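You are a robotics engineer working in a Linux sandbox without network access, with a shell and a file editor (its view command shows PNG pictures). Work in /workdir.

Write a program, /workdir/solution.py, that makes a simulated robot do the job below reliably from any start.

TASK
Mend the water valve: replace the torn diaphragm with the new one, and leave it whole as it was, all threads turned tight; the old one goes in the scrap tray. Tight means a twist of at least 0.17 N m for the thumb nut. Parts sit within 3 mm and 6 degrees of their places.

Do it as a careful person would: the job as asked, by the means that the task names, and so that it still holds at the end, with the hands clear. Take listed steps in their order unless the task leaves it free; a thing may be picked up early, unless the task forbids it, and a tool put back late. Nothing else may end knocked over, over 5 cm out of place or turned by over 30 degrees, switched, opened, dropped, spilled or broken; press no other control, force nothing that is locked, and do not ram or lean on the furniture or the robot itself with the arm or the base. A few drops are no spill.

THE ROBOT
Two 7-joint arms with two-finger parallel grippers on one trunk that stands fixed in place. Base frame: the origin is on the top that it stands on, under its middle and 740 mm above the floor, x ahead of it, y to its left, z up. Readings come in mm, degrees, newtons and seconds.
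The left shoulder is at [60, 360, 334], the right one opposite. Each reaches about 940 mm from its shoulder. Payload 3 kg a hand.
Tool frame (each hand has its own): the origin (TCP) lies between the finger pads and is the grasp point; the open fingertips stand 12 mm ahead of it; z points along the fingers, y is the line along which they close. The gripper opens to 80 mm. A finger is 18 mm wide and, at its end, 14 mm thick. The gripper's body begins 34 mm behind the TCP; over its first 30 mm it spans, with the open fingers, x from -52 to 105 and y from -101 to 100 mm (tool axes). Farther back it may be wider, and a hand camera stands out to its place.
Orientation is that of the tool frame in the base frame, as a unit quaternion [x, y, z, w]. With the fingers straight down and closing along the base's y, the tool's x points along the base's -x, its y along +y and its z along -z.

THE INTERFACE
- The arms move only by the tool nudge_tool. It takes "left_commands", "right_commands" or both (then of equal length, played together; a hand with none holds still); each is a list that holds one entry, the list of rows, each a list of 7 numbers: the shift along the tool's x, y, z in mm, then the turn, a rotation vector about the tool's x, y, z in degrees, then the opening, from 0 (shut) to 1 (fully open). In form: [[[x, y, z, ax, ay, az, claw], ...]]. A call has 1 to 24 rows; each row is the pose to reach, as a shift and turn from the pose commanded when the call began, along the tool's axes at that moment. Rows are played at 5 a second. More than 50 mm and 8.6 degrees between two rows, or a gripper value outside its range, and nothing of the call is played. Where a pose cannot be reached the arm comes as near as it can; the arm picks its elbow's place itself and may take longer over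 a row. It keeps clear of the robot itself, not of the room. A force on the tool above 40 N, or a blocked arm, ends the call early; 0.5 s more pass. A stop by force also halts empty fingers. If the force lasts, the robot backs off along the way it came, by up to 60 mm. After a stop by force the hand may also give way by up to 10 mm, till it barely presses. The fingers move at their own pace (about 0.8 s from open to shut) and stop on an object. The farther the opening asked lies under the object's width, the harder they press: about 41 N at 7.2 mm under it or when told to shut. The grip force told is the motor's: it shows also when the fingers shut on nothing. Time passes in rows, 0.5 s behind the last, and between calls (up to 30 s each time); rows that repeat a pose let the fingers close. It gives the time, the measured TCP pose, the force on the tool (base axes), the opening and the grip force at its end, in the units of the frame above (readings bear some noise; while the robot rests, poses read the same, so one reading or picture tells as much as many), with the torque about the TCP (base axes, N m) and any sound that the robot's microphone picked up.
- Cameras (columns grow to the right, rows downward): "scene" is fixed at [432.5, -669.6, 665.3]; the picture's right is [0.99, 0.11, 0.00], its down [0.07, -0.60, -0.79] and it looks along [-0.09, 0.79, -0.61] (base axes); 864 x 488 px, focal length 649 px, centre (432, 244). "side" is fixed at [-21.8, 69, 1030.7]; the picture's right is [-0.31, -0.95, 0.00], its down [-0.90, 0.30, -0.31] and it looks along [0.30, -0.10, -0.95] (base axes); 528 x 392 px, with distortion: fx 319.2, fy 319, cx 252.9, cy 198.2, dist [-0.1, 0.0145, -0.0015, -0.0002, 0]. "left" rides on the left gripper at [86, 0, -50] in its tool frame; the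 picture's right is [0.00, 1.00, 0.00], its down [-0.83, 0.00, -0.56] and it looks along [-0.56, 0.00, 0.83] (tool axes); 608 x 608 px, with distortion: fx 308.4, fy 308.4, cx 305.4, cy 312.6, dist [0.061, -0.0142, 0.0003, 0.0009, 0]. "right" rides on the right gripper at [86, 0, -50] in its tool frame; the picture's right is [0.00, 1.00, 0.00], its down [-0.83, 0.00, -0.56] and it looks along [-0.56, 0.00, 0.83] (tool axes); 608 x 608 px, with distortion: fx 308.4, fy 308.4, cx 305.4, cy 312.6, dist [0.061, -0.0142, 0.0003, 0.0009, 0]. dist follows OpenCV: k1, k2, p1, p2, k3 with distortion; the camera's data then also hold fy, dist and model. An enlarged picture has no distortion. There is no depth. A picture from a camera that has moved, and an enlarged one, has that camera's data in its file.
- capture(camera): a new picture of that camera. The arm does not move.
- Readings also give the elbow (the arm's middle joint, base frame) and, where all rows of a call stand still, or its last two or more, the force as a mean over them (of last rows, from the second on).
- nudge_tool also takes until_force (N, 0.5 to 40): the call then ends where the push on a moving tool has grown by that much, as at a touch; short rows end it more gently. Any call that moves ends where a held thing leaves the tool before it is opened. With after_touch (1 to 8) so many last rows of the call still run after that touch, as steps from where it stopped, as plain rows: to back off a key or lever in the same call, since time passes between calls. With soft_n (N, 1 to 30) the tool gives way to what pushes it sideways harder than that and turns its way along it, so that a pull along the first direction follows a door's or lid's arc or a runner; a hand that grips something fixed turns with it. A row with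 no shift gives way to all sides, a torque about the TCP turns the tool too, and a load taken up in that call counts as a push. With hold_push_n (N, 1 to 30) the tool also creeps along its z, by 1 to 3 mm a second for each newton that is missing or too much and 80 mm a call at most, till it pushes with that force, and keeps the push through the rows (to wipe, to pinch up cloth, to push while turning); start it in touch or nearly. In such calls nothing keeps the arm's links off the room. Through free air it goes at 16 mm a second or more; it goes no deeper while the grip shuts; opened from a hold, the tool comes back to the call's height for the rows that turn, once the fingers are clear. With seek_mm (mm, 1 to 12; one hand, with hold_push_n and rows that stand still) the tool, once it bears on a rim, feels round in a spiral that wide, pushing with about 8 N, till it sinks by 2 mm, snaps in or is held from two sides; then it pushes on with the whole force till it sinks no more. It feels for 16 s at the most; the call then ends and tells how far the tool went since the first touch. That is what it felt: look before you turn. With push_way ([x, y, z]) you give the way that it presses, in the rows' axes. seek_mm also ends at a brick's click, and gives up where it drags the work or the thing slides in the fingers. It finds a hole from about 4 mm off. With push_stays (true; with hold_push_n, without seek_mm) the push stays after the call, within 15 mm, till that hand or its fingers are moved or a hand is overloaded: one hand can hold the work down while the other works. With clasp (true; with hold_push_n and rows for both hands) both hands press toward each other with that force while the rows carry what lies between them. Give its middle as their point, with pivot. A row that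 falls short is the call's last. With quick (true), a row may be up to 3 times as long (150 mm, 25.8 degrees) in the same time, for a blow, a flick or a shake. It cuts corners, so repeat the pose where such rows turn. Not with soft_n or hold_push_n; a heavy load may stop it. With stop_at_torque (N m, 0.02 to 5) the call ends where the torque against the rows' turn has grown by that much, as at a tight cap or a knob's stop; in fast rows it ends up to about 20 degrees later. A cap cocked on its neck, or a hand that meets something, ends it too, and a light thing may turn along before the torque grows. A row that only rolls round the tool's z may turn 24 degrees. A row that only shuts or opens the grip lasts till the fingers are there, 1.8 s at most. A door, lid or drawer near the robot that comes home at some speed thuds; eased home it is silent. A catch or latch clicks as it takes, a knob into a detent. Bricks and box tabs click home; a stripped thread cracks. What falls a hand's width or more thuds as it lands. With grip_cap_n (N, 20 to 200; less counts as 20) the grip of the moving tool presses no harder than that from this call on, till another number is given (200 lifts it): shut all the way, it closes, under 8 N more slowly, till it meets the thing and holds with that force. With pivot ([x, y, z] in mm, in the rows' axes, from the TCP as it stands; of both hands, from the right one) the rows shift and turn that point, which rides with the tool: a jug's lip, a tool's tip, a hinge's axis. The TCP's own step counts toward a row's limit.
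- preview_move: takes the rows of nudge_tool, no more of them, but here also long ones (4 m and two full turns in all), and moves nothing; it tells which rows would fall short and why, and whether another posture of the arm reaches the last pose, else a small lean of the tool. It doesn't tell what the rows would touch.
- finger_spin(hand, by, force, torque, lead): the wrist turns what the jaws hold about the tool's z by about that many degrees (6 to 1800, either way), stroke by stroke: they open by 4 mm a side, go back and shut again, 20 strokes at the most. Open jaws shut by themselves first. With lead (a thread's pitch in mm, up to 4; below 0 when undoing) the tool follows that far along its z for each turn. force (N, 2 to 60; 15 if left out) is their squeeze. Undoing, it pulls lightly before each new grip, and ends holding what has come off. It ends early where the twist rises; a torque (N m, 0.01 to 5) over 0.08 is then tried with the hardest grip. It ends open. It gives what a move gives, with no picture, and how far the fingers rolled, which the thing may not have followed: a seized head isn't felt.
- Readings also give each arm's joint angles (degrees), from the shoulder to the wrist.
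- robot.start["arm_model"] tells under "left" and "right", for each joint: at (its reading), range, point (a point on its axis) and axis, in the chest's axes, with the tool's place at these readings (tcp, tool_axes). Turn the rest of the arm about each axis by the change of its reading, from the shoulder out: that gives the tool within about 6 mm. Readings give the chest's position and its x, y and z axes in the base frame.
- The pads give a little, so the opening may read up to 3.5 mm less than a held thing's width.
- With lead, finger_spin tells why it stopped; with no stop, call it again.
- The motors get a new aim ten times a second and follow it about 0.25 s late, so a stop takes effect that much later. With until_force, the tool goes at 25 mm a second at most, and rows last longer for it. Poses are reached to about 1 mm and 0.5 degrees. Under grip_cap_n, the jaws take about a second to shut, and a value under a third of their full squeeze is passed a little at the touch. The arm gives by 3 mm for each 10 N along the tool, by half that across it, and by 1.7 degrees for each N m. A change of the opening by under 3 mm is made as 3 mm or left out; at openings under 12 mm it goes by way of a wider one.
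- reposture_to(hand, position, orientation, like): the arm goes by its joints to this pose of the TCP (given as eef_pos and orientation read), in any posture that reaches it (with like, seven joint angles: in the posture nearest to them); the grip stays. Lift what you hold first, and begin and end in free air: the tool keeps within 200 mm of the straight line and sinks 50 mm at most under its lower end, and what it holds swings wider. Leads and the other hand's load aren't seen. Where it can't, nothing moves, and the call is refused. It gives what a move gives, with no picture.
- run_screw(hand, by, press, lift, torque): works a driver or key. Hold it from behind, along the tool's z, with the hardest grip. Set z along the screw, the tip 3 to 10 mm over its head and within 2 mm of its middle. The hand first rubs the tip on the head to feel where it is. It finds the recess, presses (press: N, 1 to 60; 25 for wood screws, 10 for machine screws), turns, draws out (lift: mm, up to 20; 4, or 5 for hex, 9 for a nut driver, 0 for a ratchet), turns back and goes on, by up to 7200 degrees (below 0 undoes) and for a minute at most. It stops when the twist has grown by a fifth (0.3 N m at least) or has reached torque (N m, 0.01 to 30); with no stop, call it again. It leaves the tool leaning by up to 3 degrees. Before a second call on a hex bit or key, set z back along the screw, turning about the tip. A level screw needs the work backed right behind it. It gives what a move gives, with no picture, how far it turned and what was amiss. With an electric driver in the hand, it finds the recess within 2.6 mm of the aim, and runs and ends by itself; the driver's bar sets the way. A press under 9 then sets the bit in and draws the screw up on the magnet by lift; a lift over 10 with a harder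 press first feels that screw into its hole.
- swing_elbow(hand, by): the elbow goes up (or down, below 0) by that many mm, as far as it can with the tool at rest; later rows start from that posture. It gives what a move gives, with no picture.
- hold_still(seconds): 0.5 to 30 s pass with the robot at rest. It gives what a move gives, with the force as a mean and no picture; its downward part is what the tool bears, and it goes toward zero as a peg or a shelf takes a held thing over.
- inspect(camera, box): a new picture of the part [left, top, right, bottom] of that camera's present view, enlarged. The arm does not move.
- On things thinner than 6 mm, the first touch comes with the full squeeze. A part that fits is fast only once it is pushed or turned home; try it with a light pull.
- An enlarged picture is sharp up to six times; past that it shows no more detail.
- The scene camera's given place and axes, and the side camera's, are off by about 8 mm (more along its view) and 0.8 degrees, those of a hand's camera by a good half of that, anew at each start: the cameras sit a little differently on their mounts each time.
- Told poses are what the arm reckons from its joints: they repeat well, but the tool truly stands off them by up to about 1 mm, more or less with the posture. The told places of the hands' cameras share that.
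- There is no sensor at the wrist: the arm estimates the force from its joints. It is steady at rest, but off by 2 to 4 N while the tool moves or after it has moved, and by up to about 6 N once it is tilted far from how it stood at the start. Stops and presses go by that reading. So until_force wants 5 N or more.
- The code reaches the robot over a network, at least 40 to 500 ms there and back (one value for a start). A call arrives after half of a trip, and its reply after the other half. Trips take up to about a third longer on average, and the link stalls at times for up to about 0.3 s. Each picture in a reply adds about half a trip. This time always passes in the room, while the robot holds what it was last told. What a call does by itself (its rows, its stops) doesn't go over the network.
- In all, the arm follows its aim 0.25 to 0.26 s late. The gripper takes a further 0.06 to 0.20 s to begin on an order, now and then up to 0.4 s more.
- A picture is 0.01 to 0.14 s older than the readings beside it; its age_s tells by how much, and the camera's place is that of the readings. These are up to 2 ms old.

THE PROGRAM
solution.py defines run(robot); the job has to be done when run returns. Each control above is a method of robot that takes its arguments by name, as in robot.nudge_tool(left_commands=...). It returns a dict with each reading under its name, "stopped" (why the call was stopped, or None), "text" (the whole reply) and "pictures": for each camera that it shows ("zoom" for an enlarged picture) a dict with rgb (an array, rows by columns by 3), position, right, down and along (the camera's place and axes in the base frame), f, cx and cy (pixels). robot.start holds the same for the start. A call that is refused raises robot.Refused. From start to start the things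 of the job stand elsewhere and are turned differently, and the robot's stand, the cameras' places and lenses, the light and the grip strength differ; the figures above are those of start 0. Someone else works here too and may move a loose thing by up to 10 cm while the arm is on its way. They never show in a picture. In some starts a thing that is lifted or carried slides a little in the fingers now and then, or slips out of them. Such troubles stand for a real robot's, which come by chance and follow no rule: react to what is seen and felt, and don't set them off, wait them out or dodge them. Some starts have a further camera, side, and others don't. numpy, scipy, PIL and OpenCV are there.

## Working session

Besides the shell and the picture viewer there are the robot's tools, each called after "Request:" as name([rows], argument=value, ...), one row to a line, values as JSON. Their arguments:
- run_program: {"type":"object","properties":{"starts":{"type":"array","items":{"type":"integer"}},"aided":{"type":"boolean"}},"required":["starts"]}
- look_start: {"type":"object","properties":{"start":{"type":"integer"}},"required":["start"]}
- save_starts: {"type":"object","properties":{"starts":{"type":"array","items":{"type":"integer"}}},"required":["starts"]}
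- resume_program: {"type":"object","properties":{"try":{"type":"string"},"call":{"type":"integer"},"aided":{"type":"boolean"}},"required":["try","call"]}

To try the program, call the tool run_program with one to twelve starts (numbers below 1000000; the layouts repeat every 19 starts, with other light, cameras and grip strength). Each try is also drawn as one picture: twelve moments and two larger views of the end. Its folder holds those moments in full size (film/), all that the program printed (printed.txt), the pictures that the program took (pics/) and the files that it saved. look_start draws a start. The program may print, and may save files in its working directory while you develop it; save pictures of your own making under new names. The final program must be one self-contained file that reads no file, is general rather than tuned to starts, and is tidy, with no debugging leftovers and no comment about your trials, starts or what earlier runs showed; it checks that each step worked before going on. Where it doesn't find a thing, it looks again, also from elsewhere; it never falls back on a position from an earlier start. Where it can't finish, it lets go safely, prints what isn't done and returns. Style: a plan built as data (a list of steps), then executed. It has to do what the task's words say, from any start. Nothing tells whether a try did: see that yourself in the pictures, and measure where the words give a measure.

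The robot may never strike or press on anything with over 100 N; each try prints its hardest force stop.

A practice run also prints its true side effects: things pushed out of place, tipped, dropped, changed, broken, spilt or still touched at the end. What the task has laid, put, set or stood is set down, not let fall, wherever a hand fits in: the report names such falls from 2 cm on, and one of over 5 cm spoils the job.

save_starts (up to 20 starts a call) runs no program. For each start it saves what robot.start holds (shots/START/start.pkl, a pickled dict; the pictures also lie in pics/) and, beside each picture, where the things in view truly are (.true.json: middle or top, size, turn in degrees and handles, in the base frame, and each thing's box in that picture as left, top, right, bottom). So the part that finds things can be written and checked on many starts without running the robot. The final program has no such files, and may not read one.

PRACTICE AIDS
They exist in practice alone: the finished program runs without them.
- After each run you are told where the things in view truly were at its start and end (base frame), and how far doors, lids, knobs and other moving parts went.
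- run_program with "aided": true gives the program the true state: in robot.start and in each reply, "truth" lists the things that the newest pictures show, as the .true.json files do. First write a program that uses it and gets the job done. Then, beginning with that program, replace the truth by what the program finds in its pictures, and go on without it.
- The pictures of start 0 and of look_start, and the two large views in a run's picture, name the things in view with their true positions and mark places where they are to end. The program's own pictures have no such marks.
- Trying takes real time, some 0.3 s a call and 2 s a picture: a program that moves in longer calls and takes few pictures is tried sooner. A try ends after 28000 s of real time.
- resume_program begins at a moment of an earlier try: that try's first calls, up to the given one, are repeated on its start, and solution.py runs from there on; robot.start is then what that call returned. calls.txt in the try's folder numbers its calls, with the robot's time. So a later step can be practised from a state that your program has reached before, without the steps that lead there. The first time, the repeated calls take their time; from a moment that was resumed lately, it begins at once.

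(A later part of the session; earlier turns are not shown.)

```bash
cd /workdir && dev/pv 018_start6 255 350 220; cat dev/harness.py; cat dev/build.py
```

```text
 #256 l -> [171.5 -144.0 199.6] yaw -22.5 lean 0.3 w 21.3 q [117 7 -40 133 7 41 50]
 #259 l -> [172.6 -143.9 200.4] yaw -122.7 lean 0.3 w 21.3 q [108 7 -31 133 5 42 -49]
 #262 l -> [172.3 -144.2 200.0] yaw 137.7 lean 0.3 w 21.3 q [101 6 -23 133 4 41 -148]
 see#263 push plate: [ 97.14 -199.55 -0.07] [ 0.01 -0.03 -0. ] moved [-75.02 -55.57 -0.07] sup 0.82 view 1.00
SCAN push plate|[257 260 263]|[172.0 -144.0 20.0]|130| -> [ 97. -200. 23.] tilt 0
 #266 l -> [279.8 -97.9 126.8] yaw -109.4 lean 0.2 w 21.3 q [106 18 -40 135 22 33 -60]
 see#267 valve body*: [279.2 -98.09 46.25] [-0.95 -0.1 -0.36] moved [-0.06 0.12 -0.39] sup 0.86 view 1.00
 see#268 new diaphragm: [279.68 -98. 41.83] [ -0.18 1.93 176.72] moved [-0.05 0.01 0.16] sup 0.87 view 0.90
 #270 l -> [280.2 0 344.9] yaw -103.6 lean 0.2 w 21.3 q [96 -27 -34 140 -17 65 -31]
 #271 repos l -> [280.1 0.5 344.9] yaw -103.6 lean 0.2 w 21.3 q [59 -22 0 140 0 62 -45] 
   [1x the arm would meet the robot's body; another posture of the arm reache]
 #274 l -> [128.4 -180.8 80.6] yaw -148.3 lean 5.8 w 21.3 q [70 24 12 130 2 24 -69]
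 #275 l -> [101.2 -196.9 73.1] yaw -149.8 lean 6.9 w 21.3 q [72 27 13 127 1 24 -68]
 see#276 push plate: [ 96.92 -200.89 0.05] [ -0.05 0.04 180. ] moved [-0.21 -1.34 0.05] sup 0.90 view 1.00
 #277 l -> [101.5 -196.8 73.2] yaw -149.8 lean 7.0 w 18.3 q [72 27 13 127 1 23 -68]
 #278 l -> [100.2 -199.7 62.4] yaw -150.3 lean 7.1 w 18.3 q [71 29 13 126 1 23 -68]
 #279 l {'until_force': 10} -> [100.2 -199.5 58.6] yaw -150.2 lean 7.1 w 18.3 q [72 29 13 126 1 23 -68] left hand out of reach approached as far as the arm can: row 4 (row 4: the arm would meet the robot's
 #280 l -> [100.3 -199.5 58.7] yaw -150.2 lean 7.1 w 18.3 q [72 29 13 126 1 23 -68] left hand out of reach approached as far as the arm can: row 1 (row 1: the arm would meet the robot's body; short by 9.0 mm 
 #281 l -> [100.3 -199.5 58.7] yaw -150.2 lean 7.1 w 18.3 q [72 29 13 126 1 23 -68] left hand out of reach approached as far as the arm can: row 1 (row 1: the arm would meet the robot's body; short by 9.0 
 #282 l -> [100.3 -199.6 58.7] yaw -150.2 lean 7.1 w 18.3 q [72 29 13 126 1 23 -68] left hand out of reach approached as far as the arm can: row 1 (row 1: the arm would meet the robot's body; short by 9.0 
 #283 l -> [100.3 -199.5 58.7] yaw -150.2 lean 7.1 w 18.3 q [72 29 13 126 1 23 -68] left hand out of reach approached as far as the arm can: row 1 (row 1: the arm would meet the robot's body; short by 9.0 
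 #284 l -> [100.3 -199.6 58.1] yaw -150.1 lean 7.2 w 0.0 q [72 29 13 126 1 23 -68] row 1  the force on the tool passed i
 #285 l -> [100.3 -199.5 58.1] yaw -150.1 lean 7.2 w 19.1 q [72 29 13 126 1 23 -68]
 #286 l -> [104.7 -197.3 97.8] yaw -150.2 lean 7.1 w 19.1 q [70 24 14 127 2 27 -69]
fit push plate: the fingers missed the push plate
 #289 l -> [279.5 -98.3 126.4] yaw -109.5 lean 0.1 w 19.1 q [64 13 1 136 0 30 -45]
 see#290 valve body*: [279.46 -98.01 46.53] [-0.98 -0.13 -0.38] moved [0.26 0.08 0.28] sup 0.87 view 1.00
 see#291 new diaphragm: [279.89 -97.97 42.08] [ -0.35 1.91 176.7 ] moved [-0.05 -0.04 -0.03] sup 0.88 view 0.92
 #294 l -> [97.8 -196.3 72.4] yaw -104.8 lean 6.7 w 19.1 q [81 26 5 130 2 18 -21]
 see#295 push plate: [ 90.36 -210.48 0.02] [ -0.01 0.01 -180. ] moved [-6.56 -9.59 0.02] sup 0.11 view 1.00
fit push plate: the push plate is not where it was
 #298 l -> [133.2 -159.6 229.3] yaw -31.3 lean 0.6 w 19.1 q [89 4 -7 131 1 45 50]
 #301 l -> [133.7 -160.4 228.6] yaw -131.5 lean 0.4 w 19.1 q [82 4 0 130 0 46 -49]
 #304 l -> [133.8 -160.8 229.1] yaw 129.1 lean 0.3 w 19.1 q [75 4 6 130 -1 46 -148]
 see#305 push plate: [ 86.16 -228.3 0.03] [ 0.03 -0.04 -0. ] moved [-10.67 -27.41 0.03] sup 0.79 view 1.00
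SCAN push plate|[299 302 305]|[97.0 -201.0 20.0]|130| -> [ 86. -228. 23.] tilt 0
 #308 l -> [279.3 -99.5 126.5] yaw -109.4 lean 0.3 w 19.1 q [76 14 -11 136 5 30 -49]
 see#309 valve body*: [279.58 -98.11 46.42] [-0.98 -0.13 -0.39] moved [ 0.12 -0.1 -0.11] sup 0.84 view 1.00
 see#310 new diaphragm: [280.09 -98.05 41.97] [ -0.25 2. 176.69] moved [0.08 0.02 0. ] sup 0.87 view 0.89
   [1x the arm would meet the robot's body; another posture of the arm reache]
 #314 l -> [280.6 0.7 130.4] yaw -5.8 lean 0.0 w 19.1 q [71 2 -13 152 1 26 52]
 #315 l -> [102.2 -218.2 69.7] yaw 29.9 lean 28.0 w 19.1 q [73 30 11 123 52 27 65]
 see#316 push plate: [ 85.66 -229.21 0.38] [ 0.41 -0.12 -180. ] moved [-0.5 -0.9 0.38] sup 0.89 view 1.00
 #317 l -> [102.4 -218.1 69.8] yaw 29.9 lean 28.0 w 19.1 q [73 30 11 123 52 27 65]
 #318 l -> [100.3 -220 64.4] yaw 29.9 lean 28.0 w 19.1 q [73 31 11 122 52 26 65] left hand out of reach approached as far as the arm can: row 1 (row 1: the arm would meet the robot's body; short by 4.0 mm an
 #319 l {'until_force': 10} -> [100.4 -220.1 64.6] yaw 29.9 lean 28.0 w 19.1 q [73 31 11 122 52 26 65] left hand out of reach approached as far as the arm can: row 2 (row 2: the arm would meet the robot's 
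 #320 l -> [100.4 -220.1 64.6] yaw 29.9 lean 28.0 w 19.1 q [73 31 11 122 52 26 65] left hand out of reach approached as far as the arm can: row 1 (row 1: the arm would meet the robot's body; short by 8.0 mm
 #321 l -> [100.4 -220.1 64.6] yaw 29.9 lean 28.0 w 19.1 q [73 31 11 122 52 26 65] left hand out of reach approached as far as the arm can: row 1 (row 1: the arm would meet the robot's body; short by 8.0 mm
 #322 l -> [100.4 -220.1 64.6] yaw 29.9 lean 28.0 w 19.1 q [73 31 11 122 52 26 65] left hand out of reach approached as far as the arm can: row 1 (row 1: the arm would meet the robot's body; short by 8.0 mm
 #323 l -> [100.4 -220.1 64.6] yaw 29.9 lean 28.0 w 19.1 q [73 31 11 122 52 26 65] left hand out of reach approached as far as the arm can: row 1 (row 1: the arm would meet the robot's body; short by 8.0 mm
 #324 l -> [100.4 -220 64.5] yaw 29.9 lean 28.0 w 0.0 q [73 31 11 122 52 26 65]
 #325 l -> [100.4 -220 64.5] yaw 29.9 lean 28.0 w 19.1 q [73 31 11 122 52 26 65]
 #326 l -> [116.6 -210.8 99.8] yaw 29.9 lean 28.1 w 19.1 q [72 25 10 125 49 30 67]
fit push plate: the fingers missed the push plate
 #329 l -> [278.5 -98.0 127.4] yaw -109.6 lean 0.4 w 19.1 q [57 13 7 136 -4 31 -42]
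 see#330 valve body*: [279.27 -97.95 46.62] [-0.97 -0.13 -0.4 ] moved [-0.3 0.16 0.19] sup 0.85 view 1.00
 see#331 new diaphragm: [279.81 -97.93 42.15] [ -0.29 1.96 176.68] moved [ 0.02 -0.04 -0.02] sup 0.89 view 0.92
   [1x the arm would meet the robot's body; another posture of the arm reache]
 #335 l -> [216.5 -117.4 109.9] yaw -155.2 lean 13.9 w 19.1 q [55 15 16 140 24 21 -106]
 #336 l -> [99.1 -215.8 67.8] yaw -135.0 lean 27.9 w 19.1 q [57 32 30 128 46 10 -99]
 see#337 push plate: [ 85.45 -229.53 0.18] [ 0.21 -0.15 -180. ] moved [-0.21 -0.33 0.18] sup 0.91 view 1.00
 #338 l -> [99.3 -215.9 68.1] yaw -135.0 lean 27.9 w 19.1 q [57 32 30 128 46 10 -99]
 #339 l -> [95.6 -220 59.9] yaw -135.2 lean 27.9 w 19.1 q [58 34 29 126 46 9 -99]
 #340 l {'until_force': 10} -> [85.6 -228.9 33.9] yaw -135.2 lean 27.9 w 19.1 q [59 39 30 124 45 6 -99]
 #341 l -> [85.6 -228.8 34.0] yaw -135.0 lean 27.9 w 19.1 q [59 39 30 124 45 6 -99]
 #342 l -> [85.6 -228.8 34.0] yaw -135.0 lean 27.9 w 19.1 q [59 39 30 124 45 6 -99]
 #343 l -> [85.6 -228.8 34.0] yaw -135.0 lean 27.9 w 19.1 q [59 39 30 124 45 6 -99]
 #344 l -> [85.6 -228.8 34.0] yaw -135.0 lean 27.9 w 19.1 q [59 39 30 124 45 6 -99]
 #345 l -> [85.6 -228.8 34.0] yaw -135.0 lean 27.9 w 7.8 q [59 39 30 124 45 6 -99]
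 #346 l {'until_force': 15} -> [85.6 -228.6 40.9] yaw -135.0 lean 27.9 w 7.6 q [59 38 29 124 45 7 -98] left hand out of reach approached as far as the arm can: row 5 (row 5: the arm would meet the robot's body; 
 #348 l -> [280.3 -98.5 106.0] yaw 179.2 lean 27.9 w 7.6 q [40 23 18 125 22 50 -139]
 see#349 valve body*: [279.49 -98.31 46.4 ] [-1.07 -0.18 -0.33] moved [ 0.22 -0.35 -0.21] sup 0.76 view 0.97
 see#350 push plate: [279.61 -99.27 72.4 ] [ -0.57 1.07 134.43] moved [-0.03 -0.09 0.22] sup 0.82 view 0.94

# ======== dev harness
import time as _t, pickle as _p, base64 as _b, traceback as _tb
np.set_printoptions(precision=2,suppress=True,linewidth=220)
def ps(T): return f"{T[:3,3]} {turn_of(T)}"
class _R:
    def __init__(s,r): s.r=r; s.n=0; s.t=0; s.w=_t.time(); s.Refused=r.Refused; s.start=r.start; s.truth=None
    def __getattr__(s,name):
        def call(**kw):
            out=getattr(s.r,name)(**kw); s.n+=1; s.t=out.get('time_s',s.t); s.truth=out.get('truth') or s.truth
            h='left' if 'left_commands' in kw or kw.get('hand')=='left' else 'right'
            o={k:v for k,v in kw.items() if 'commands' not in k and k not in('like','orientation','position','push_way')}
            rows=kw.get(h+'_commands',[[[0]]])[0]
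            if name=='preview_move':
                if 'every row' not in out['text']: print(f'   #{s.n} preview',out['text'][:400].replace('\n',' '))
            elif h+'_eef_pos' in out:
                R=Rotation.from_quat(out[h+'_orientation']).as_matrix()
                print(f"   #{s.n} t{s.t} {name[:5]} {h[0]} n{len(rows)} {np.round(rows[-1],1).tolist()} {o or ''} -> {out[h+'_eef_pos']} yaw {np.degrees(np.arctan2(-R[1,0],-R[0,0])):.1f} lean {np.degrees(np.arccos(min(1,-R[2,2]))):.1f} w {out[h+'_width']} g {out[h+'_grip_force']} F {out[h+'_contact_force']} Tz {out[h+'_ft_torque'][2]} q {np.round(out[h+'_joint angles']).astype(int).tolist()} {(out['stopped'] or '')[:60]}",*[l for l in out['text'].split('\n') if not l.startswith(('left_','right_','chest','time_s','stopped'))])
            return out
        return call
_run=run
def run(robot):
    R=_R(robot); LOG=[]
    near=Finder.near
    def mynear(f,guess,*a,**k):
        t=_t.time(); f.depth=getattr(f,'depth',0)+1; s=near(f,guess,*a,**k); f.depth-=1
        if f.depth: return s
        print(f'  see#{R.n} {f.thing.name}{"*" if isinstance(f.thing,Group) else ""}: {ps(s.pose)} moved {s.pose[:3,3]-guess[:3,3]} sup {s.support:.2f} view {s.in_view:.2f} merit {s.merit:.2f} ({_t.time()-t:.1f}s)')
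        return s
    Finder.near=mynear
    gauge=Bench.gauge
    def mygauge(j,p): gauge(j,p); print(f'  gauge#{R.n} {np.linalg.det(p.squash):.2f}')
    Bench.gauge=mygauge
    scan=Bench.scan
    def myscan(j,thing,point,reach,height):
        t=_t.time(); k=len(LOG); s=scan(j,thing,point,reach,height); c=apply(s.pose,thing.middle)
        tr=[(np.round(x['centre']).tolist(),x.get('tilt')) for x in R.truth or [] if thing.name.split()[-1] in x['name'] and (thing.name.split()[-1]!='diaphragm' or thing.name==x['name'])]
        print(f"SCAN {thing.name}|{[e['n'] for e in LOG[k:]]}|{np.round(point).tolist()}|{reach}| -> {np.round(c)} tilt {tilt_of(s.pose):.0f} merit {s.merit:.2f} truth {min(tr,key=lambda x:length(x[0]-c),default=None)} ({_t.time()-t:.0f}s)")
        return s
    Bench.scan=myscan
    view=Arm.view
    def myview(a,*x):
        v=view(a,*x)
        LOG.append(dict(n=R.n,arm=a.name,pose=a.pose,width=a.width,mount=a.mount,white=a.white,load=a.load and a.load.name,things={t.name:(t.pose,t.sure,getattr(t,'seated',None)) for t in J[0].things},zoom=bool(x),truth=R.truth,squash=a.load and a.load.squash))
        _p.dump(LOG,open('views.pkl','wb'))
        return v
    Arm.view=myview
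    J=R.J=[]; init=Job.__init__
    def myinit(j,r):
        if RESUME:
            st=_p.loads(_b.b64decode(RESUME)); now=robot.start; R.start=st['start']; R.n=st['n']
            for p in R.start['pictures'].values(): p['rgb']=np.zeros((608,608,3),np.uint8)
        init(j,r); J.append(j)
        if RESUME:
            N={t.name:t for t in j.things}
            for t in j.things: t.pose,t.sure,t.seated=st['things'][t.name]
            for k,a in j.arms.items():
                a.__dict__.update(st['arms'][k]); a.load=N.get(a.load); a.read(now)
            j.arm=j.arms.get(st['arm']); j.__dict__.update(st.get('more',{})); del PLAN[:st['step']]; K[0]=st['step']
        if STOP: del PLAN[STOP-K[0]:]
    Job.__init__=myinit
    global take_step
    ts=take_step; K=[0]
    def take_step(j,step):
        print(f'== STEP {K[0]} {describe(step)} call {R.n} t {R.t} wall {_t.time()-R.w:.0f}')
        start={k:v for k,v in R.start.items() if k!='pictures'}; start['pictures']={h:{k:v for k,v in R.start['pictures'][h].items() if k!='rgb'} for h in('left','right')}
        _p.dump(dict(start=start,n=R.n,step=K[0],arm=j.arm and j.arm.name,things={t.name:(t.pose,t.sure,getattr(t,'seated',None)) for t in j.things},
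            arms={k:dict(load=a.load and a.load.name,grip=a.grip,load_width=a.load_width,opening=a.opening,mount=a.mount,white=a.white) for k,a in j.arms.items()}),open(f'state{K[0]}.pkl','wb'))
        K[0]+=1
        return ts(j,step)
    try: _run(R)
    except Exception: print(_tb.format_exc())
    print(f'END call {R.n} t {R.t} wall {_t.time()-R.w:.0f}'); print('\n'*3200+f'last step {K[0]-1}'*0)
import sys,glob,base64,pickle
src=''.join(open(f).read() for f in sorted(glob.glob('/workdir/src/*.py')))
a=dict(x.split('=') for x in sys.argv[1:] if '=' in x)
if 'clean' not in sys.argv:
    res=None
    if 'state' in a:
        raw=open(a['state'],'rb').read(); res=base64.b64encode(raw).decode(); print('resume at call',pickle.loads(raw)['n'])
    src+=f'\nRESUME={res!r}\nSTOP={a.get("stop",0)}\n'+(open(a['extra']).read() if 'extra' in a else '')+open('/workdir/dev/harness.py').read()
open('/workdir/solution.py','w').write(src); compile(src,'s','exec'); print(src.count('\n'),'lines')
```

```bash
cd /workdir && dev/ev 018 6 260; dev/ev 018 19 260; ls runs/018_start6
```

```text
--- 018_start6
fit push plate: the push plate is not where it was
SCAN push plate|[257, 260, 263]|[172, -144, 20]|130| -> [ 97 -200 23] tilt 0 merit 0.82 truth ([98, -202, 24], 0) (13s)
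fit push plate: the fingers missed the push plate
fit push plate: the push plate is not where it was
SCAN push plate|[299, 302, 305]|[97, -201, 20]|130| -> [ 86 -228 23] tilt 0 merit 0.79 truth ([86, -230, 24], 0) (16s)
fit push plate: the fingers missed the push plate
fit first nut: the first nut slipped out of the fingers
SCAN first nut|[409, 412, 415]|[281, -241, 20]|130| -> [ 281 -240 14] tilt 0 merit 0.86 truth ([281, -241, 14], 0) (14s)
The valve is mended.
END call 617 t 1016.9 wall 1943
--- 018_start19
fit new diaphragm: the new diaphragm has to be gripped anew
The valve is mended.
END call 523 t 1119.6 wall 2202
calls.txt
film.png
printed.txt
solution.py
state0.pkl
state1.pkl
state10.pkl
state11.pkl
state12.pkl
state13.pkl
state14.pkl
state15.pkl
state16.pkl
state17.pkl
state18.pkl
state19.pkl
state2.pkl
state20.pkl
state21.pkl
state3.pkl
state4.pkl
state5.pkl
state6.pkl
state7.pkl
state8.pkl
state9.pkl
views.pkl
```

```bash
cd /workdir && grep -nE '^   #(27[2-9]|28[0-5]|31[1-9]|346|347) ' runs/018_start6/printed.txt | cut -c1-900
```

```text
252:   #272 preview left hand would fall short: row 20 (row 20: the arm would meet the robot's body; short by 15.0 mm and 0.0 degrees; another posture of the arm reaches the last pose)
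253:   #274 t481.5 nudge l n24 [-211.0, -104.4, 264.1, 2.3, -5.7, 44.6, 0.3]  -> [128.4, -180.8, 80.6] yaw -148.3 lean 5.8 w 21.3 g 0.1 F [1.3, -0.1, -0.1] Tz -0.01 q [70, 24, 12, 130, 2, 24, -69]  left joints allow a turn about the tool's z of: [20.0, -100.0]
254:   #275 t482.5 nudge l n2 [-30.7, -0.3, 11.1, 0.1, -1.2, 1.7, 0.3]  -> [101.2, -196.9, 73.1] yaw -149.8 lean 6.9 w 21.3 g 0.0 F [1.4, -0.6, 0.0] Tz -0.01 q [72, 27, 13, 127, 1, 24, -68]  left joints allow a turn about the tool's z of: [0.0, -90.0]
256:   #277 t483.7 nudge l n1 [0.0, 0.0, 0.0, 0.0, 0.0, 0.0, 0.2] {'grip_cap_n': 200} -> [101.5, -196.8, 73.2] yaw -149.8 lean 7.0 w 18.3 g 0.0 F [1.3, -0.7, 0.0] Tz -0.01 q [72, 27, 13, 127, 1, 23, -68]  left joints allow a turn about the tool's z of: [0.0, -90.0]
257:   #278 t484.6 nudge l n2 [-1.1, 1.2, 10.6, 0.3, -0.0, 0.2, 0.2]  -> [100.2, -199.7, 62.4] yaw -150.3 lean 7.1 w 18.3 g 0.0 F [1.9, -0.4, 0.2] Tz -0.04 q [71, 29, 13, 126, 1, 23, -68]  left joints allow a turn about the tool's z of: [0.0, -90.0]
258:   #279 t486.0 nudge l n12 [0.2, -0.5, 29.6, -0.3, 0.1, -0.3, 0.2] {'until_force': 10} -> [100.2, -199.5, 58.6] yaw -150.2 lean 7.1 w 18.3 g 0.1 F [1.4, -0.1, 1.1] Tz 0.01 q [72, 29, 13, 126, 1, 23, -68]  left hand out of reach, approached as far as the arm can: row 4 (row 4: the arm would meet the robot's body; short by 5.0 mm and 0.0 degrees) left joints allow a turn about the tool's z of: [0.0, -90.0]
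259:   #280 t486.7 nudge l n3 [-0.4, -0.4, 25.8, -0.1, 0.1, -0.2, 0.2]  -> [100.3, -199.5, 58.7] yaw -150.2 lean 7.1 w 18.3 g 0.1 F [1.4, 0.0, 1.0] Tz 0.02 q [72, 29, 13, 126, 1, 23, -68]  left hand out of reach, approached as far as the arm can: row 1 (row 1: the arm would meet the robot's body; short by 9.0 mm and 0.0 degrees) left joints allow a turn about the tool's z of: [0.0, -90.0]
260:   #281 t487.5 nudge l n3 [-0.4, -0.4, 25.9, -0.1, 0.1, -0.2, 0.2]  -> [100.3, -199.5, 58.7] yaw -150.2 lean 7.1 w 18.3 g 0.0 F [1.4, -0.1, 1.1] Tz 0.02 q [72, 29, 13, 126, 1, 23, -68]  left hand out of reach, approached as far as the arm can: row 1 (row 1: the arm would meet the robot's body; short by 9.0 mm and 0.0 degrees) left joints allow a turn about the tool's z of: [0.0, -90.0]
261:   #282 t488.2 nudge l n3 [-0.4, -0.4, 25.9, -0.1, 0.1, -0.2, 0.2]  -> [100.3, -199.6, 58.7] yaw -150.2 lean 7.1 w 18.3 g 0.2 F [1.4, -0.1, 1.0] Tz 0.01 q [72, 29, 13, 126, 1, 23, -68]  left hand out of reach, approached as far as the arm can: row 1 (row 1: the arm would meet the robot's body; short by 9.0 mm and 0.0 degrees) left joints allow a turn about the tool's z of: [0.0, -90.0]
262:   #283 t489.0 nudge l n3 [-0.4, -0.5, 25.9, -0.1, 0.1, -0.2, 0.2]  -> [100.3, -199.5, 58.7] yaw -150.2 lean 7.1 w 18.3 g 0.0 F [1.4, -0.1, 1.1] Tz 0.0 q [72, 29, 13, 126, 1, 23, -68]  left hand out of reach, approached as far as the arm can: row 1 (row 1: the arm would meet the robot's body; short by 9.0 mm and 0.0 degrees) left joints allow a turn about the tool's z of: [0.0, -90.0]
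263:   #284 t490.0 nudge l n1 [0.0, 0.0, 0.0, 0.0, 0.0, 0.0, 0.0] {'grip_cap_n': 200} -> [100.3, -199.6, 58.1] yaw -150.1 lean 7.2 w 0.0 g 32.5 F [0.1, 0.5, 1.2] Tz 0.06 q [72, 29, 13, 126, 1, 23, -68] stopped in row 1 (left hand): the force on the tool passed i left joints allow a turn about the tool's z of: [0.0, -90.0] stops so far: 1, the hardest at 56 N
264:   #285 t491.1 nudge l n1 [0.0, 0.0, 0.0, 0.0, 0.0, 0.0, 0.2] {'grip_cap_n': 200} -> [100.3, -199.5, 58.1] yaw -150.1 lean 7.2 w 19.1 g 0.1 F [0.0, 0.3, 1.3] Tz 0.05 q [72, 29, 13, 126, 1, 23, -68]  left joints allow a turn about the tool's z of: [0.0, -90.0] stops so far: 1, the hardest at 56 N
281:   #312 preview left hand would fall short: row 22 (row 22: the arm would meet the robot's body; short by 34.0 mm and 0.0 degrees; another posture of the arm reaches the last pose)
282:   #314 t527.6 nudge l n24 [94.1, -32.3, -3.9, -0.1, 0.3, -103.5, 0.2]  -> [280.6, 0.7, 130.4] yaw -5.8 lean 0.0 w 19.1 g 0.0 F [0.8, 0.8, 1.4] Tz -0.08 q [71, 2, -13, 152, 1, 26, 52]  left joints allow a turn about the tool's z of: [260.0, -60.0] stops so far: 1, the hardest at 56 N
283:   #315 t531.0 nudge l n14 [154.2, -236.1, 60.3, 8.7, 27.0, -35.1, 0.2]  -> [102.2, -218.2, 69.7] yaw 29.9 lean 28.0 w 19.1 g 0.1 F [1.9, 1.4, -0.4] Tz 0.03 q [73, 30, 11, 123, 52, 27, 65]  left joints allow a turn about the tool's z of: [0.0, -20.0] stops so far: 1, the hardest at 56 N
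285:   #317 t532.2 nudge l n1 [0.0, 0.0, 0.0, 0.0, 0.0, 0.0, 0.2] {'grip_cap_n': 200} -> [102.4, -218.1, 69.8] yaw 29.9 lean 28.0 w 19.1 g 0.0 F [1.7, 1.4, -0.5] Tz 0.0 q [73, 30, 11, 123, 52, 27, 65]  left joints allow a turn about the tool's z of: [0.0, -20.0] stops so far: 1, the hardest at 56 N
286:   #318 t533.0 nudge l n1 [0.7, -1.1, 9.6, 0.1, -0.1, -0.1, 0.2]  -> [100.3, -220.0, 64.4] yaw 29.9 lean 28.0 w 19.1 g 0.1 F [1.5, 2.1, -0.4] Tz 0.07 q [73, 31, 11, 122, 52, 26, 65]  left hand out of reach, approached as far as the arm can: row 1 (row 1: the arm would meet the robot's body; short by 4.0 mm and 0.0 degrees) left joints allow a turn about the tool's z of: [0.0, 0.0] stops so far: 1, the hardest at 56 N
287:   #319 t533.9 nudge l n14 [0.8, -0.6, 33.6, 0.1, -0.1, -0.1, 0.2] {'until_force': 10} -> [100.4, -220.1, 64.6] yaw 29.9 lean 28.0 w 19.1 g 0.1 F [1.5, 2.0, -0.6] Tz 0.06 q [73, 31, 11, 122, 52, 26, 65]  left hand out of reach, approached as far as the arm can: row 2 (row 2: the arm would meet the robot's body; short by 5.0 mm and 0.0 degrees) left joints allow a turn about the tool's z of: [0.0, 0.0] stops so far: 1, the hardest at 56 N
311:   #346 t568.4 nudge l n17 [-18.7, 0.2, -35.4, 0.0, -0.0, 0.0, 0.0] {'until_force': 15} -> [85.6, -228.6, 40.9] yaw -135.0 lean 27.9 w 7.6 g 45.2 F [0.9, 1.8, -0.1] Tz -0.04 q [59, 38, 29, 124, 45, 7, -98]  left hand out of reach, approached as far as the arm can: row 5 (row 5: the arm would meet the robot's body; short by 5.0 mm and 0.0 degrees) left joints allow a turn about the tool's z of: [0.0, 0.0] stops so far: 1, the hardest at 56 N
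```

```bash
cd /workdir && grep -n 'STEP 1[23]' runs/018_start19/printed.txt; a=$(grep 'STEP 12' runs/018_start19/printed.txt | sed -E 's/.*call ([0-9]+).*/\1/'); b=$(grep 'STEP 13' runs/018_start19/printed.txt | sed -E 's/.*call ([0-9]+).*/\1/'); dev/pv 018_start19 $a $b 200
```

```text
193:== STEP 12 fit new diaphragm call 202 t 430.4 wall 797
252:== STEP 13 fit push plate call 265 t 597.1 wall 1133
 see#202 torn diaphragm: [ 246.82 -141.36 4.93] [0.05 0.13 5.46] moved [-0.39 0.12 -0.95] sup 0.82 view 1.00
== STEP 12 fit new diaphragm call 202 t 430.4 wall 797
 #204 l -> [279.1 -1.5 345.7] yaw -103.8 lean 0.5 w 21.0 q [72 -23 -12 140 -6 63 -40]
 #205 repos l -> [449.4 410.4 344.8] yaw -37.6 lean 0.0 w 21.0 q [-6 -28 -1 145 0 63 -45] 
 #206 repos l -> [119.4 730 345.0] yaw 35.7 lean 0.1 w 21.0 q [-81 -31 0 148 0 64 -45] 
 #207 repos r -> [450.1 -409.5 344.9] yaw 37.7 lean 0.3 w 31.7 q [-7 -28 0 145 0 63 -45] 
 #208 repos r -> [279.7 0.2 345.0] yaw 103.6 lean 0.3 w 31.7 q [59 -22 0 140 0 62 -45] 
   [1x the arm would meet the robot's body; another posture of the arm reache]
 #211 r -> [173.2 220.2 69.0] yaw 133.9 lean 6.1 w 31.7 q [69 31 9 120 1 26 -58]
 #212 r -> [153.7 235.5 58.8] yaw 134.9 lean 7.4 w 31.7 q [70 34 10 118 1 25 -57]
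 see#213 new diaphragm: [150.72 238.65 0.87] [0.05 0.08 0. ] moved [ 0.76 -1.12 0.87] sup 0.96 view 1.00
 #214 r -> [153.6 235.3 58.5] yaw 134.9 lean 7.5 w 24.6 q [70 34 10 118 1 24 -58]
 #215 r -> [154.0 236.2 50.4] yaw 135.0 lean 6.9 w 24.6 q [70 35 10 117 0 24 -57]
 #216 r {'until_force': 10} -> [151.2 237.9 19.5] yaw 135.0 lean 6.9 w 24.6 q [71 39 10 116 -1 22 -56]
 #217 r -> [151.1 238.0 19.9] yaw 135.0 lean 7.0 w 24.6 q [11 99 80 109 -100 77 -13]
 #218 r -> [150.9 237.9 19.8] yaw 135.0 lean 7.0 w 10.2 q [12 99 80 109 -100 77 -13]
 gauge#219 0.83
 #220 r {'until_force': 15} -> [151.2 238.1 59.5] yaw 135.0 lean 7.0 w 10.2 q [11 99 85 111 -98 82 -13]
 see#221 new diaphragm: [150.57 238.82 40.81] [-0.02 0.11 -2.15] moved [-0.43 0. 0.24] sup 0.85 view 0.75
 #223 r -> [326.0 -150.3 76.5] yaw -176.1 lean 27.2 w 10.2 q [-50 78 81 142 -68 92 -99]
 #224 r -> [437.3 -264.2 67.5] yaw -177.6 lean 7.0 w 10.2 q [-78 79 80 146 -86 78 -117]
 #225 r {'until_force': 6} -> [436.1 -263.3 19.8] yaw -177.6 lean 7.1 w 10.2 q [-75 80 72 144 -92 75 -116] row 21  the force on the tool change
 #226 r -> [436.1 -263.3 19.7] yaw -177.6 lean 7.1 w 21.1 q [-75 80 72 144 -92 75 -116]
 #227 r -> [441.3 -263.5 59.4] yaw -177.6 lean 7.0 w 21.1 q [-77 79 78 145 -87 78 -117]
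 see#228 new diaphragm: [ 435.33 -263.01 0.69] [ 0.11 0.07 45.27] moved [0.24 0.24 0.69] sup 0.92 view 1.00
fit new diaphragm: the new diaphragm has to be gripped anew
 #230 r -> [341.3 -249.9 68.1] yaw 152.0 lean 47.4 w 21.1 q [-44 62 73 140 -65 103 -64]
 #231 r -> [280.4 -0.4 346.1] yaw 103.6 lean 0.0 w 21.1 q [-44 59 119 136 -49 85 -5]
 #232 repos r -> [279.7 -0.1 345.7] yaw 103.6 lean 0.2 w 21.1 q [59 -22 0 140 0 62 -45] 
 #234 r -> [434.8 -262.8 56.8] yaw -0.0 lean 0.1 w 21.1 q [30 12 -13 157 14 11 4]
 see#235 new diaphragm: [ 435.22 -263.38 0.44] [ 0.04 0.02 45.27] moved [-0.12 -0.37 0.44] sup 0.94 view 1.00
 #236 r -> [435.0 -262.8 56.8] yaw 0.1 lean 0.1 w 25.3 q [30 12 -13 157 14 12 4]
 #237 r -> [435.1 -262.5 48.8] yaw 0.1 lean 0.1 w 25.3 q [29 14 -11 156 16 10 3]
 #238 r {'until_force': 10} -> [435.7 -264.0 18.4] yaw 0.6 lean 0.4 w 25.3 q [24 21 -5 154 23 5 -4]
 #239 r -> [435.1 -263.0 18.2] yaw 0.1 lean 0.6 w 25.3 q [25 21 -5 154 23 6 -3]
 #240 r -> [435.8 -264.0 18.3] yaw 0.1 lean 0.1 w 25.3 q [26 21 -6 154 23 6 -3]
 #241 r -> [434.8 -263.0 18.4] yaw 0.6 lean 0.1 w 25.3 q [26 21 -6 154 23 6 -3]
 #242 r -> [434.8 -263.0 18.4] yaw 0.1 lean 0.1 w 25.3 q [26 21 -6 154 23 6 -3]
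 #243 r -> [434.8 -263.0 18.4] yaw 0.1 lean 0.1 w 10.2 q [26 21 -6 154 23 6 -3]
 gauge#244 0.83
 #245 r {'until_force': 15} -> [435.0 -262.9 58.9] yaw 0.1 lean 0.1 w 10.2 q [33 12 -15 157 16 12 3]
 #247 r -> [354.9 -60.1 86.5] yaw 103.8 lean 0.7 w 10.2 q [36 10 9 152 -4 19 -56]
 #248 r -> [230.1 50.6 76.4] yaw -180.0 lean 1.2 w 10.2 q [44 15 21 146 -17 21 -100]
 see#249 valve body*: [229.68 51.41 46.92] [-0.91 0.13 -0.01] moved [-0.06 0.01 0.06] sup 0.77 view 0.84
 see#250 new diaphragm: [229.98 50.15 59.26] [ -0.79 -1.63 -134.71] moved [ 0.3 -0.47 0.82] sup 0.84 view 0.76
 #251 r -> [230.8 51.5 67.5] yaw 179.9 lean 0.5 w 10.2 q [44 17 20 146 -19 19 -99]
 #252 r -> [229.0 51.5 66.6] yaw -180.0 lean 0.5 w 10.2 q [44 17 20 146 -19 19 -98]
 #253 r -> [229.8 52.3 67.6] yaw 179.9 lean 1.2 w 10.2 q [44 17 20 146 -19 20 -98]
 #254 r -> [229.8 52.3 67.5] yaw -179.5 lean 0.8 w 10.2 q [44 17 21 146 -18 20 -100]
 see#255 valve body*: [229.68 51.28 46.84] [-0.89 0.1 -0.02] moved [-0. -0.13 -0.08] sup 0.80 view 0.81
 see#256 new diaphragm: [229.34 52.14 50.34] [ -0.97 -1.04 -134.34] moved [-0.23 0.2 -0.01] sup 0.86 view 0.76
 #257 r -> [230.6 50.4 66.7] yaw -179.7 lean 0.5 w 10.2 q [44 17 20 146 -19 19 -99]
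 #258 r -> [229.7 51.5 66.5] yaw -179.5 lean 0.5 w 10.2 q [44 17 20 146 -19 19 -99]
 #259 r -> [229.8 51.4 67.4] yaw -179.7 lean 0.5 w 10.2 q [44 17 20 146 -19 19 -99]
 #260 r -> [230.4 52.2 67.0] yaw -179.7 lean 1.3 w 10.2 q [44 17 20 146 -19 20 -99]
 #261 r {'until_force': 6} -> [230.4 51.2 59.7] yaw -179.5 lean 1.3 w 10.2 q [45 18 19 146 -20 19 -98] row 4  the force on the tool changed
 #262 r -> [230.5 51.2 59.6] yaw -179.5 lean 1.3 w 21.1 q [45 18 19 146 -20 19 -98]
 #263 r -> [230 51.8 99.9] yaw -179.5 lean 1.2 w 21.1 q [41 11 25 147 -13 24 -103]
 see#264 valve body*: [229.79 51.48 46.64] [-0.84 0.02 -0.07] moved [ 0.11 0.21 -0.19] sup 0.83 view 1.00
 see#265 new diaphragm: [230.16 51.1 42.2 ] [ -0.48 -1.14 -134.4 ] moved [-0. -0.02 -0.15] sup 0.90 view 0.85
== STEP 13 fit push plate call 265 t 597.1 wall 1133
```

```bash
cd /workdir && grep -nE '^   #(209|21[0-8]|220|22[2-4]) ' runs/018_start19/printed.txt | cut -c1-900; cat dev/ev dev/pv dev/sub.py dev/e.py | head -80
```

```text
199:   #209 preview right hand would fall short: row 22 (row 22: the arm would meet the robot's body; short by 14.0 mm and 0.0 degrees; another posture of the arm reaches the last pose)
200:   #211 t454.4 nudge r n24 [-238.6, 52.5, 275.9, -1.4, -6.3, -30.2, 0.4]  -> [173.2, 220.2, 69.0] yaw 133.9 lean 6.1 w 31.7 g 0.1 F [0.1, -0.9, 0.4] Tz 0.05 q [69, 31, 9, 120, 1, 26, -58]  right joints allow a turn about the tool's z of: [60.0, -40.0]
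201:   #212 t455.5 nudge r n2 [-23.6, 3.1, 12.9, -0.3, -1.0, -1.1, 0.4]  -> [153.7, 235.5, 58.8] yaw 134.9 lean 7.4 w 31.7 g 0.0 F [0.4, -1.8, -1.4] Tz -0.06 q [70, 34, 10, 118, 1, 25, -57]  right joints allow a turn about the tool's z of: [50.0, -30.0]
203:   #214 t457.5 nudge r n1 [0.0, 0.0, 0.0, 0.0, 0.0, 0.0, 0.3] {'grip_cap_n': 200} -> [153.6, 235.3, 58.5] yaw 134.9 lean 7.5 w 24.6 g 0.1 F [0.2, -1.7, -1.1] Tz -0.08 q [70, 34, 10, 118, 1, 24, -58]  right joints allow a turn about the tool's z of: [50.0, -30.0]
204:   #215 t458.4 nudge r n1 [0.9, -0.3, 8.8, -0.2, 0.5, -0.1, 0.3]  -> [154.0, 236.2, 50.4] yaw 135.0 lean 6.9 w 24.6 g 0.0 F [0.9, -1.7, 0.4] Tz 0.03 q [70, 35, 10, 117, 0, 24, -57]  right joints allow a turn about the tool's z of: [40.0, -30.0]
205:   #216 t461.8 nudge r n13 [0.2, 0.6, 30.8, -0.1, -0.1, -0.0, 0.3] {'until_force': 10} -> [151.2, 237.9, 19.5] yaw 135.0 lean 6.9 w 24.6 g 0.0 F [0.6, -0.4, -0.2] Tz 0.02 q [71, 39, 10, 116, -1, 22, -56]  right joints allow a turn about the tool's z of: [10.0, 0.0]
206:   #217 t465.1 nudge r n1 [-0.4, -0.2, -0.3, -0.1, -0.1, -0.0, 0.3]  -> [151.1, 238.0, 19.9] yaw 135.0 lean 7.0 w 24.6 g 0.1 F [0.4, 0.5, -0.9] Tz 0.06 q [11, 99, 80, 109, -100, 77, -13]  right joints allow a turn about the tool's z of: [10.0, 0.0]
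207:   #218 t466.4 nudge r n1 [0.0, 0.0, 0.0, 0.0, 0.0, 0.0, 0.0] {'grip_cap_n': 200} -> [150.9, 237.9, 19.8] yaw 135.0 lean 7.0 w 10.2 g 44.7 F [0.3, 0.5, -0.8] Tz 0.07 q [12, 99, 80, 109, -100, 77, -13]  right joints allow a turn about the tool's z of: [10.0, 0.0]
209:   #220 t472.9 nudge r n17 [-4.9, 0.1, -39.7, -0.0, 0.0, 0.0, 0.0] {'until_force': 15} -> [151.2, 238.1, 59.5] yaw 135.0 lean 7.0 w 10.2 g 44.9 F [0.2, -0.4, -1.3] Tz 0.1 q [11, 99, 85, 111, -98, 82, -13]  right joints allow a turn about the tool's z of: [10.0, 0.0]
211:   #223 t522.2 nudge r n24 [393.4, 151.6, -64.2, -26.3, -9.2, -49.3, 0.0]  -> [326.0, -150.3, 76.5] yaw -176.1 lean 27.2 w 10.2 g 45.2 F [0.4, -1.0, -0.3] Tz -0.09 q [-50, 78, 81, 142, -68, 92, -99]  right joints allow a turn about the tool's z of: [250.0, -110.0]
212:   #224 t524.7 nudge r n9 [97.6, 125.6, -1.6, 14.8, 16.0, 3.6, 0.0]  -> [437.3, -264.2, 67.5] yaw -177.6 lean 7.0 w 10.2 g 44.8 F [0.6, 0.1, -1.9] Tz -0.07 q [-78, 79, 80, 146, -86, 78, -117]  right joints allow a turn about the tool's z of: [280.0, -90.0]
#!/bin/bash
# events of all starts of a run
for d in runs/$1_start${2:-*}; do echo "--- ${d#runs/}"; grep -E '^([a-zA-Z])' $d/printed.txt | sed -E 's/Not done.*//; s/  +/ /g; s/\.0//g; s/\. / /g; s/\.\]/]/g' | cut -c1-${3:-170}; done
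#!/bin/bash
# calls from..to, previews summed up
dev/lb $1 $2 $3 260 | sed -E 's/ F \[[^]]*\]//; s/ n[0-9]+ \[[^]]*\]//; s/\{.hand.: .(left|right).\} //' | awk '/preview/{k=$0; sub(/.*preview \(row [0-9]+: /,"",k); sub(/; short by[^;]*/,"",k); k=substr(k,1,70); c[k]++; next} {for(k in c) print "   [" c[k] "x " k "]"; delete c; print} END{for(k in c) print "   [" c[k] "x " k "]"}' | cut -c1-${4:-150}
def sub(p,*pairs):
    p='/workdir/src/'+p; s=open(p).read()
    for a,b in zip(pairs[::2],pairs[1::2]):
        assert a in s,a
        s=s.replace(a,b)
    open(p,'w').write(s)
def cut(p,a,b,new):
    p='/workdir/src/'+p; s=open(p).read(); i=s.index(a); j=s.index(b,i) if b else len(s)
    open(p,'w').write(s[:i]+new+s[j:])
exec(open('/workdir/dev/sub.py').read())
sub('20_models.py','''    keyed: bool = False ''','''    tipping: float = 50.0     # up to this tilt it falls back onto its underside
    keyed: bool = False ''','''thread=6.3, lead_in=STUD_TOP - 6)''','''thread=6.3, lead_in=STUD_TOP - 6,
                tipping=12)''')
sub('60_job.py','return tilt_of(at) < 12 or','return tilt_of(at) < part.tipping or',
'''        for tilt in np.arange(180 - tilt_of(hold), -3, -3).clip(0):
''','''        for tilt in np.unique((180 - tilt_of(hold) - steps(0, MOST_LEAN, 3)).clip(0))[::-1]:
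''','HOVER = 40 ','MOST_LEAN = 72                  # degrees that a hand may lean to set a part down\nHOVER = 40 ')
```

```bash
cd /workdir && for d in runs/01[5-8]_start*; do n=$(grep -c 'out of reach' $d/printed.txt 2>/dev/null); [ "$n" != 0 ] && echo $d $n; done; cat runs/01[5-8]_start*/printed.txt | grep -E '^   #[0-9]+ t' | sed -E 's/.*\] (.*)$/\1/; s/[-0-9.]+/N/g' | sort | uniq -c | sort -rn | head; echo; cat runs/01[5-8]_start*/printed.txt | grep -E '^   #[0-9]+ t' | sed -E 's/.* q \[[^]]*\]//; s/(left|right) joints allow a turn about the tool.s z of: \[[^]]*\]//; s/[-0-9.]+/N/g; s/left|right/H/g' | cut -c1-200 | sort | uniq -c | sort -rn | head -40
```

```text
runs/015_start19 1
runs/015_start26 2
runs/015_start27 1
runs/015_start28 3
runs/015_start29 2
runs/015_start30 1
runs/015_start33 1
runs/015_start37 2
runs/016_start24 3
runs/016_start35 2
runs/016_start38 4
runs/016_start47 1
runs/016_start55 7
runs/016_start56 1
runs/018_start26 1
runs/018_start6 12
   6716  right joints allow a turn about the tool's z of: [N, N]
   4515  left joints allow a turn about the tool's z of: [N, N]
   1082 
    578 head pan, tilt: [N, N]
    229 stops so far: N, the hardest at N N
    119 stopped in row N (right hand): the force on the tool change right joints allow a turn about the tool's z of: [N, N]
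    100 stopped in row N (left hand): the force on the tool changed left joints allow a turn about the tool's z of: [N, N]
     90 stopped in row N (right hand): the force on the tool changed right joints allow a turn about the tool's z of: [N, N]
     75 the twist at the wrist rose to the torque asked for fingers rolled: N strokes: N
     49  head pan, tilt: [N, N]

  11231   
   1082  
    559    head pan, tilt: [N, N]
    216    stops so far: N, the hardest at N N
    190  stopped in row N (H hand): the force on the tool changed 
    119  stopped in row N (H hand): the force on the tool change 
     75  the twist at the wrist rose to the torque asked for fingers rolled: N strokes: N
     49   head pan, tilt: [N, N]
     28  stopped in row N (H hand): the force on the tool changed  
     26   H hand out of reach, approached as far as the arm can: row N (row N: the arm would meet the other arm; short by N mm and N degrees) 
     14   fingers rolled: N strokes: N
      8  stopped in row N (H hand): the force on the tool changed  head pan, tilt: [N, N]
      8  stopped in row N (H hand): the force on the tool change  head pan, tilt: [N, N]
      7   H hand out of reach, approached as far as the arm can: row N (row N: the arm would meet the robot's body; short by N mm and N degrees)  stops so far: N, the hardest at N N
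      7   H hand out of reach, approached as far as the arm can: row N (row N: the arm would meet the robot's body; short by N mm and N degrees) 
      5    the H tool went since the first touch: [N, N, N]
      3  the twist at the wrist rose to the torque asked for stops so far: N, the hardest at N N fingers rolled: N strokes: N
      3  the twist at the wrist rose to the torque asked for head pan, tilt: [N, N] fingers rolled: N strokes: N
      3  stopped in row N (H hand): the held thing H the tool; 
      3  stopped in row N (H hand): the force on the tool changed   stops so far: N, the hardest at N N
      3   H hand out of reach, approached as far as the arm can: row N (row N: the arm would meet the other arm; short by N mm and N degrees)  head pan, tilt: [N, N]
      2  stopped in row N (H hand): it sank and bears again, or   the H tool went since the first touch: [N, N, N]
      2   stops so far: N, the hardest at N N
      1  stopped in row N (H hand): the held thing H the tool;  stops so far: N, the hardest at N N
      1  stopped in row N (H hand): the held thing H the tool;  head pan, tilt: [N, N] heard: thud
      1  stopped in row N (H hand): the held thing H the tool;  
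      1  stopped in row N (H hand): the held thing H the tool 
      1  stopped in row N (H hand): the force on the tool passed i  stops so far: N, the hardest at N N
      1  stopped in row N (H hand): the force on the tool changed  stops so far: N, the hardest at N N
      1  stopped in row N (H hand): it sank and bears again, or i  the H tool went since the first touch: [N, N, N]
      1   H hand out of reach, approached as far as the arm can: row N (row N: the arm is stretched; short by N mm and N degrees) 
```

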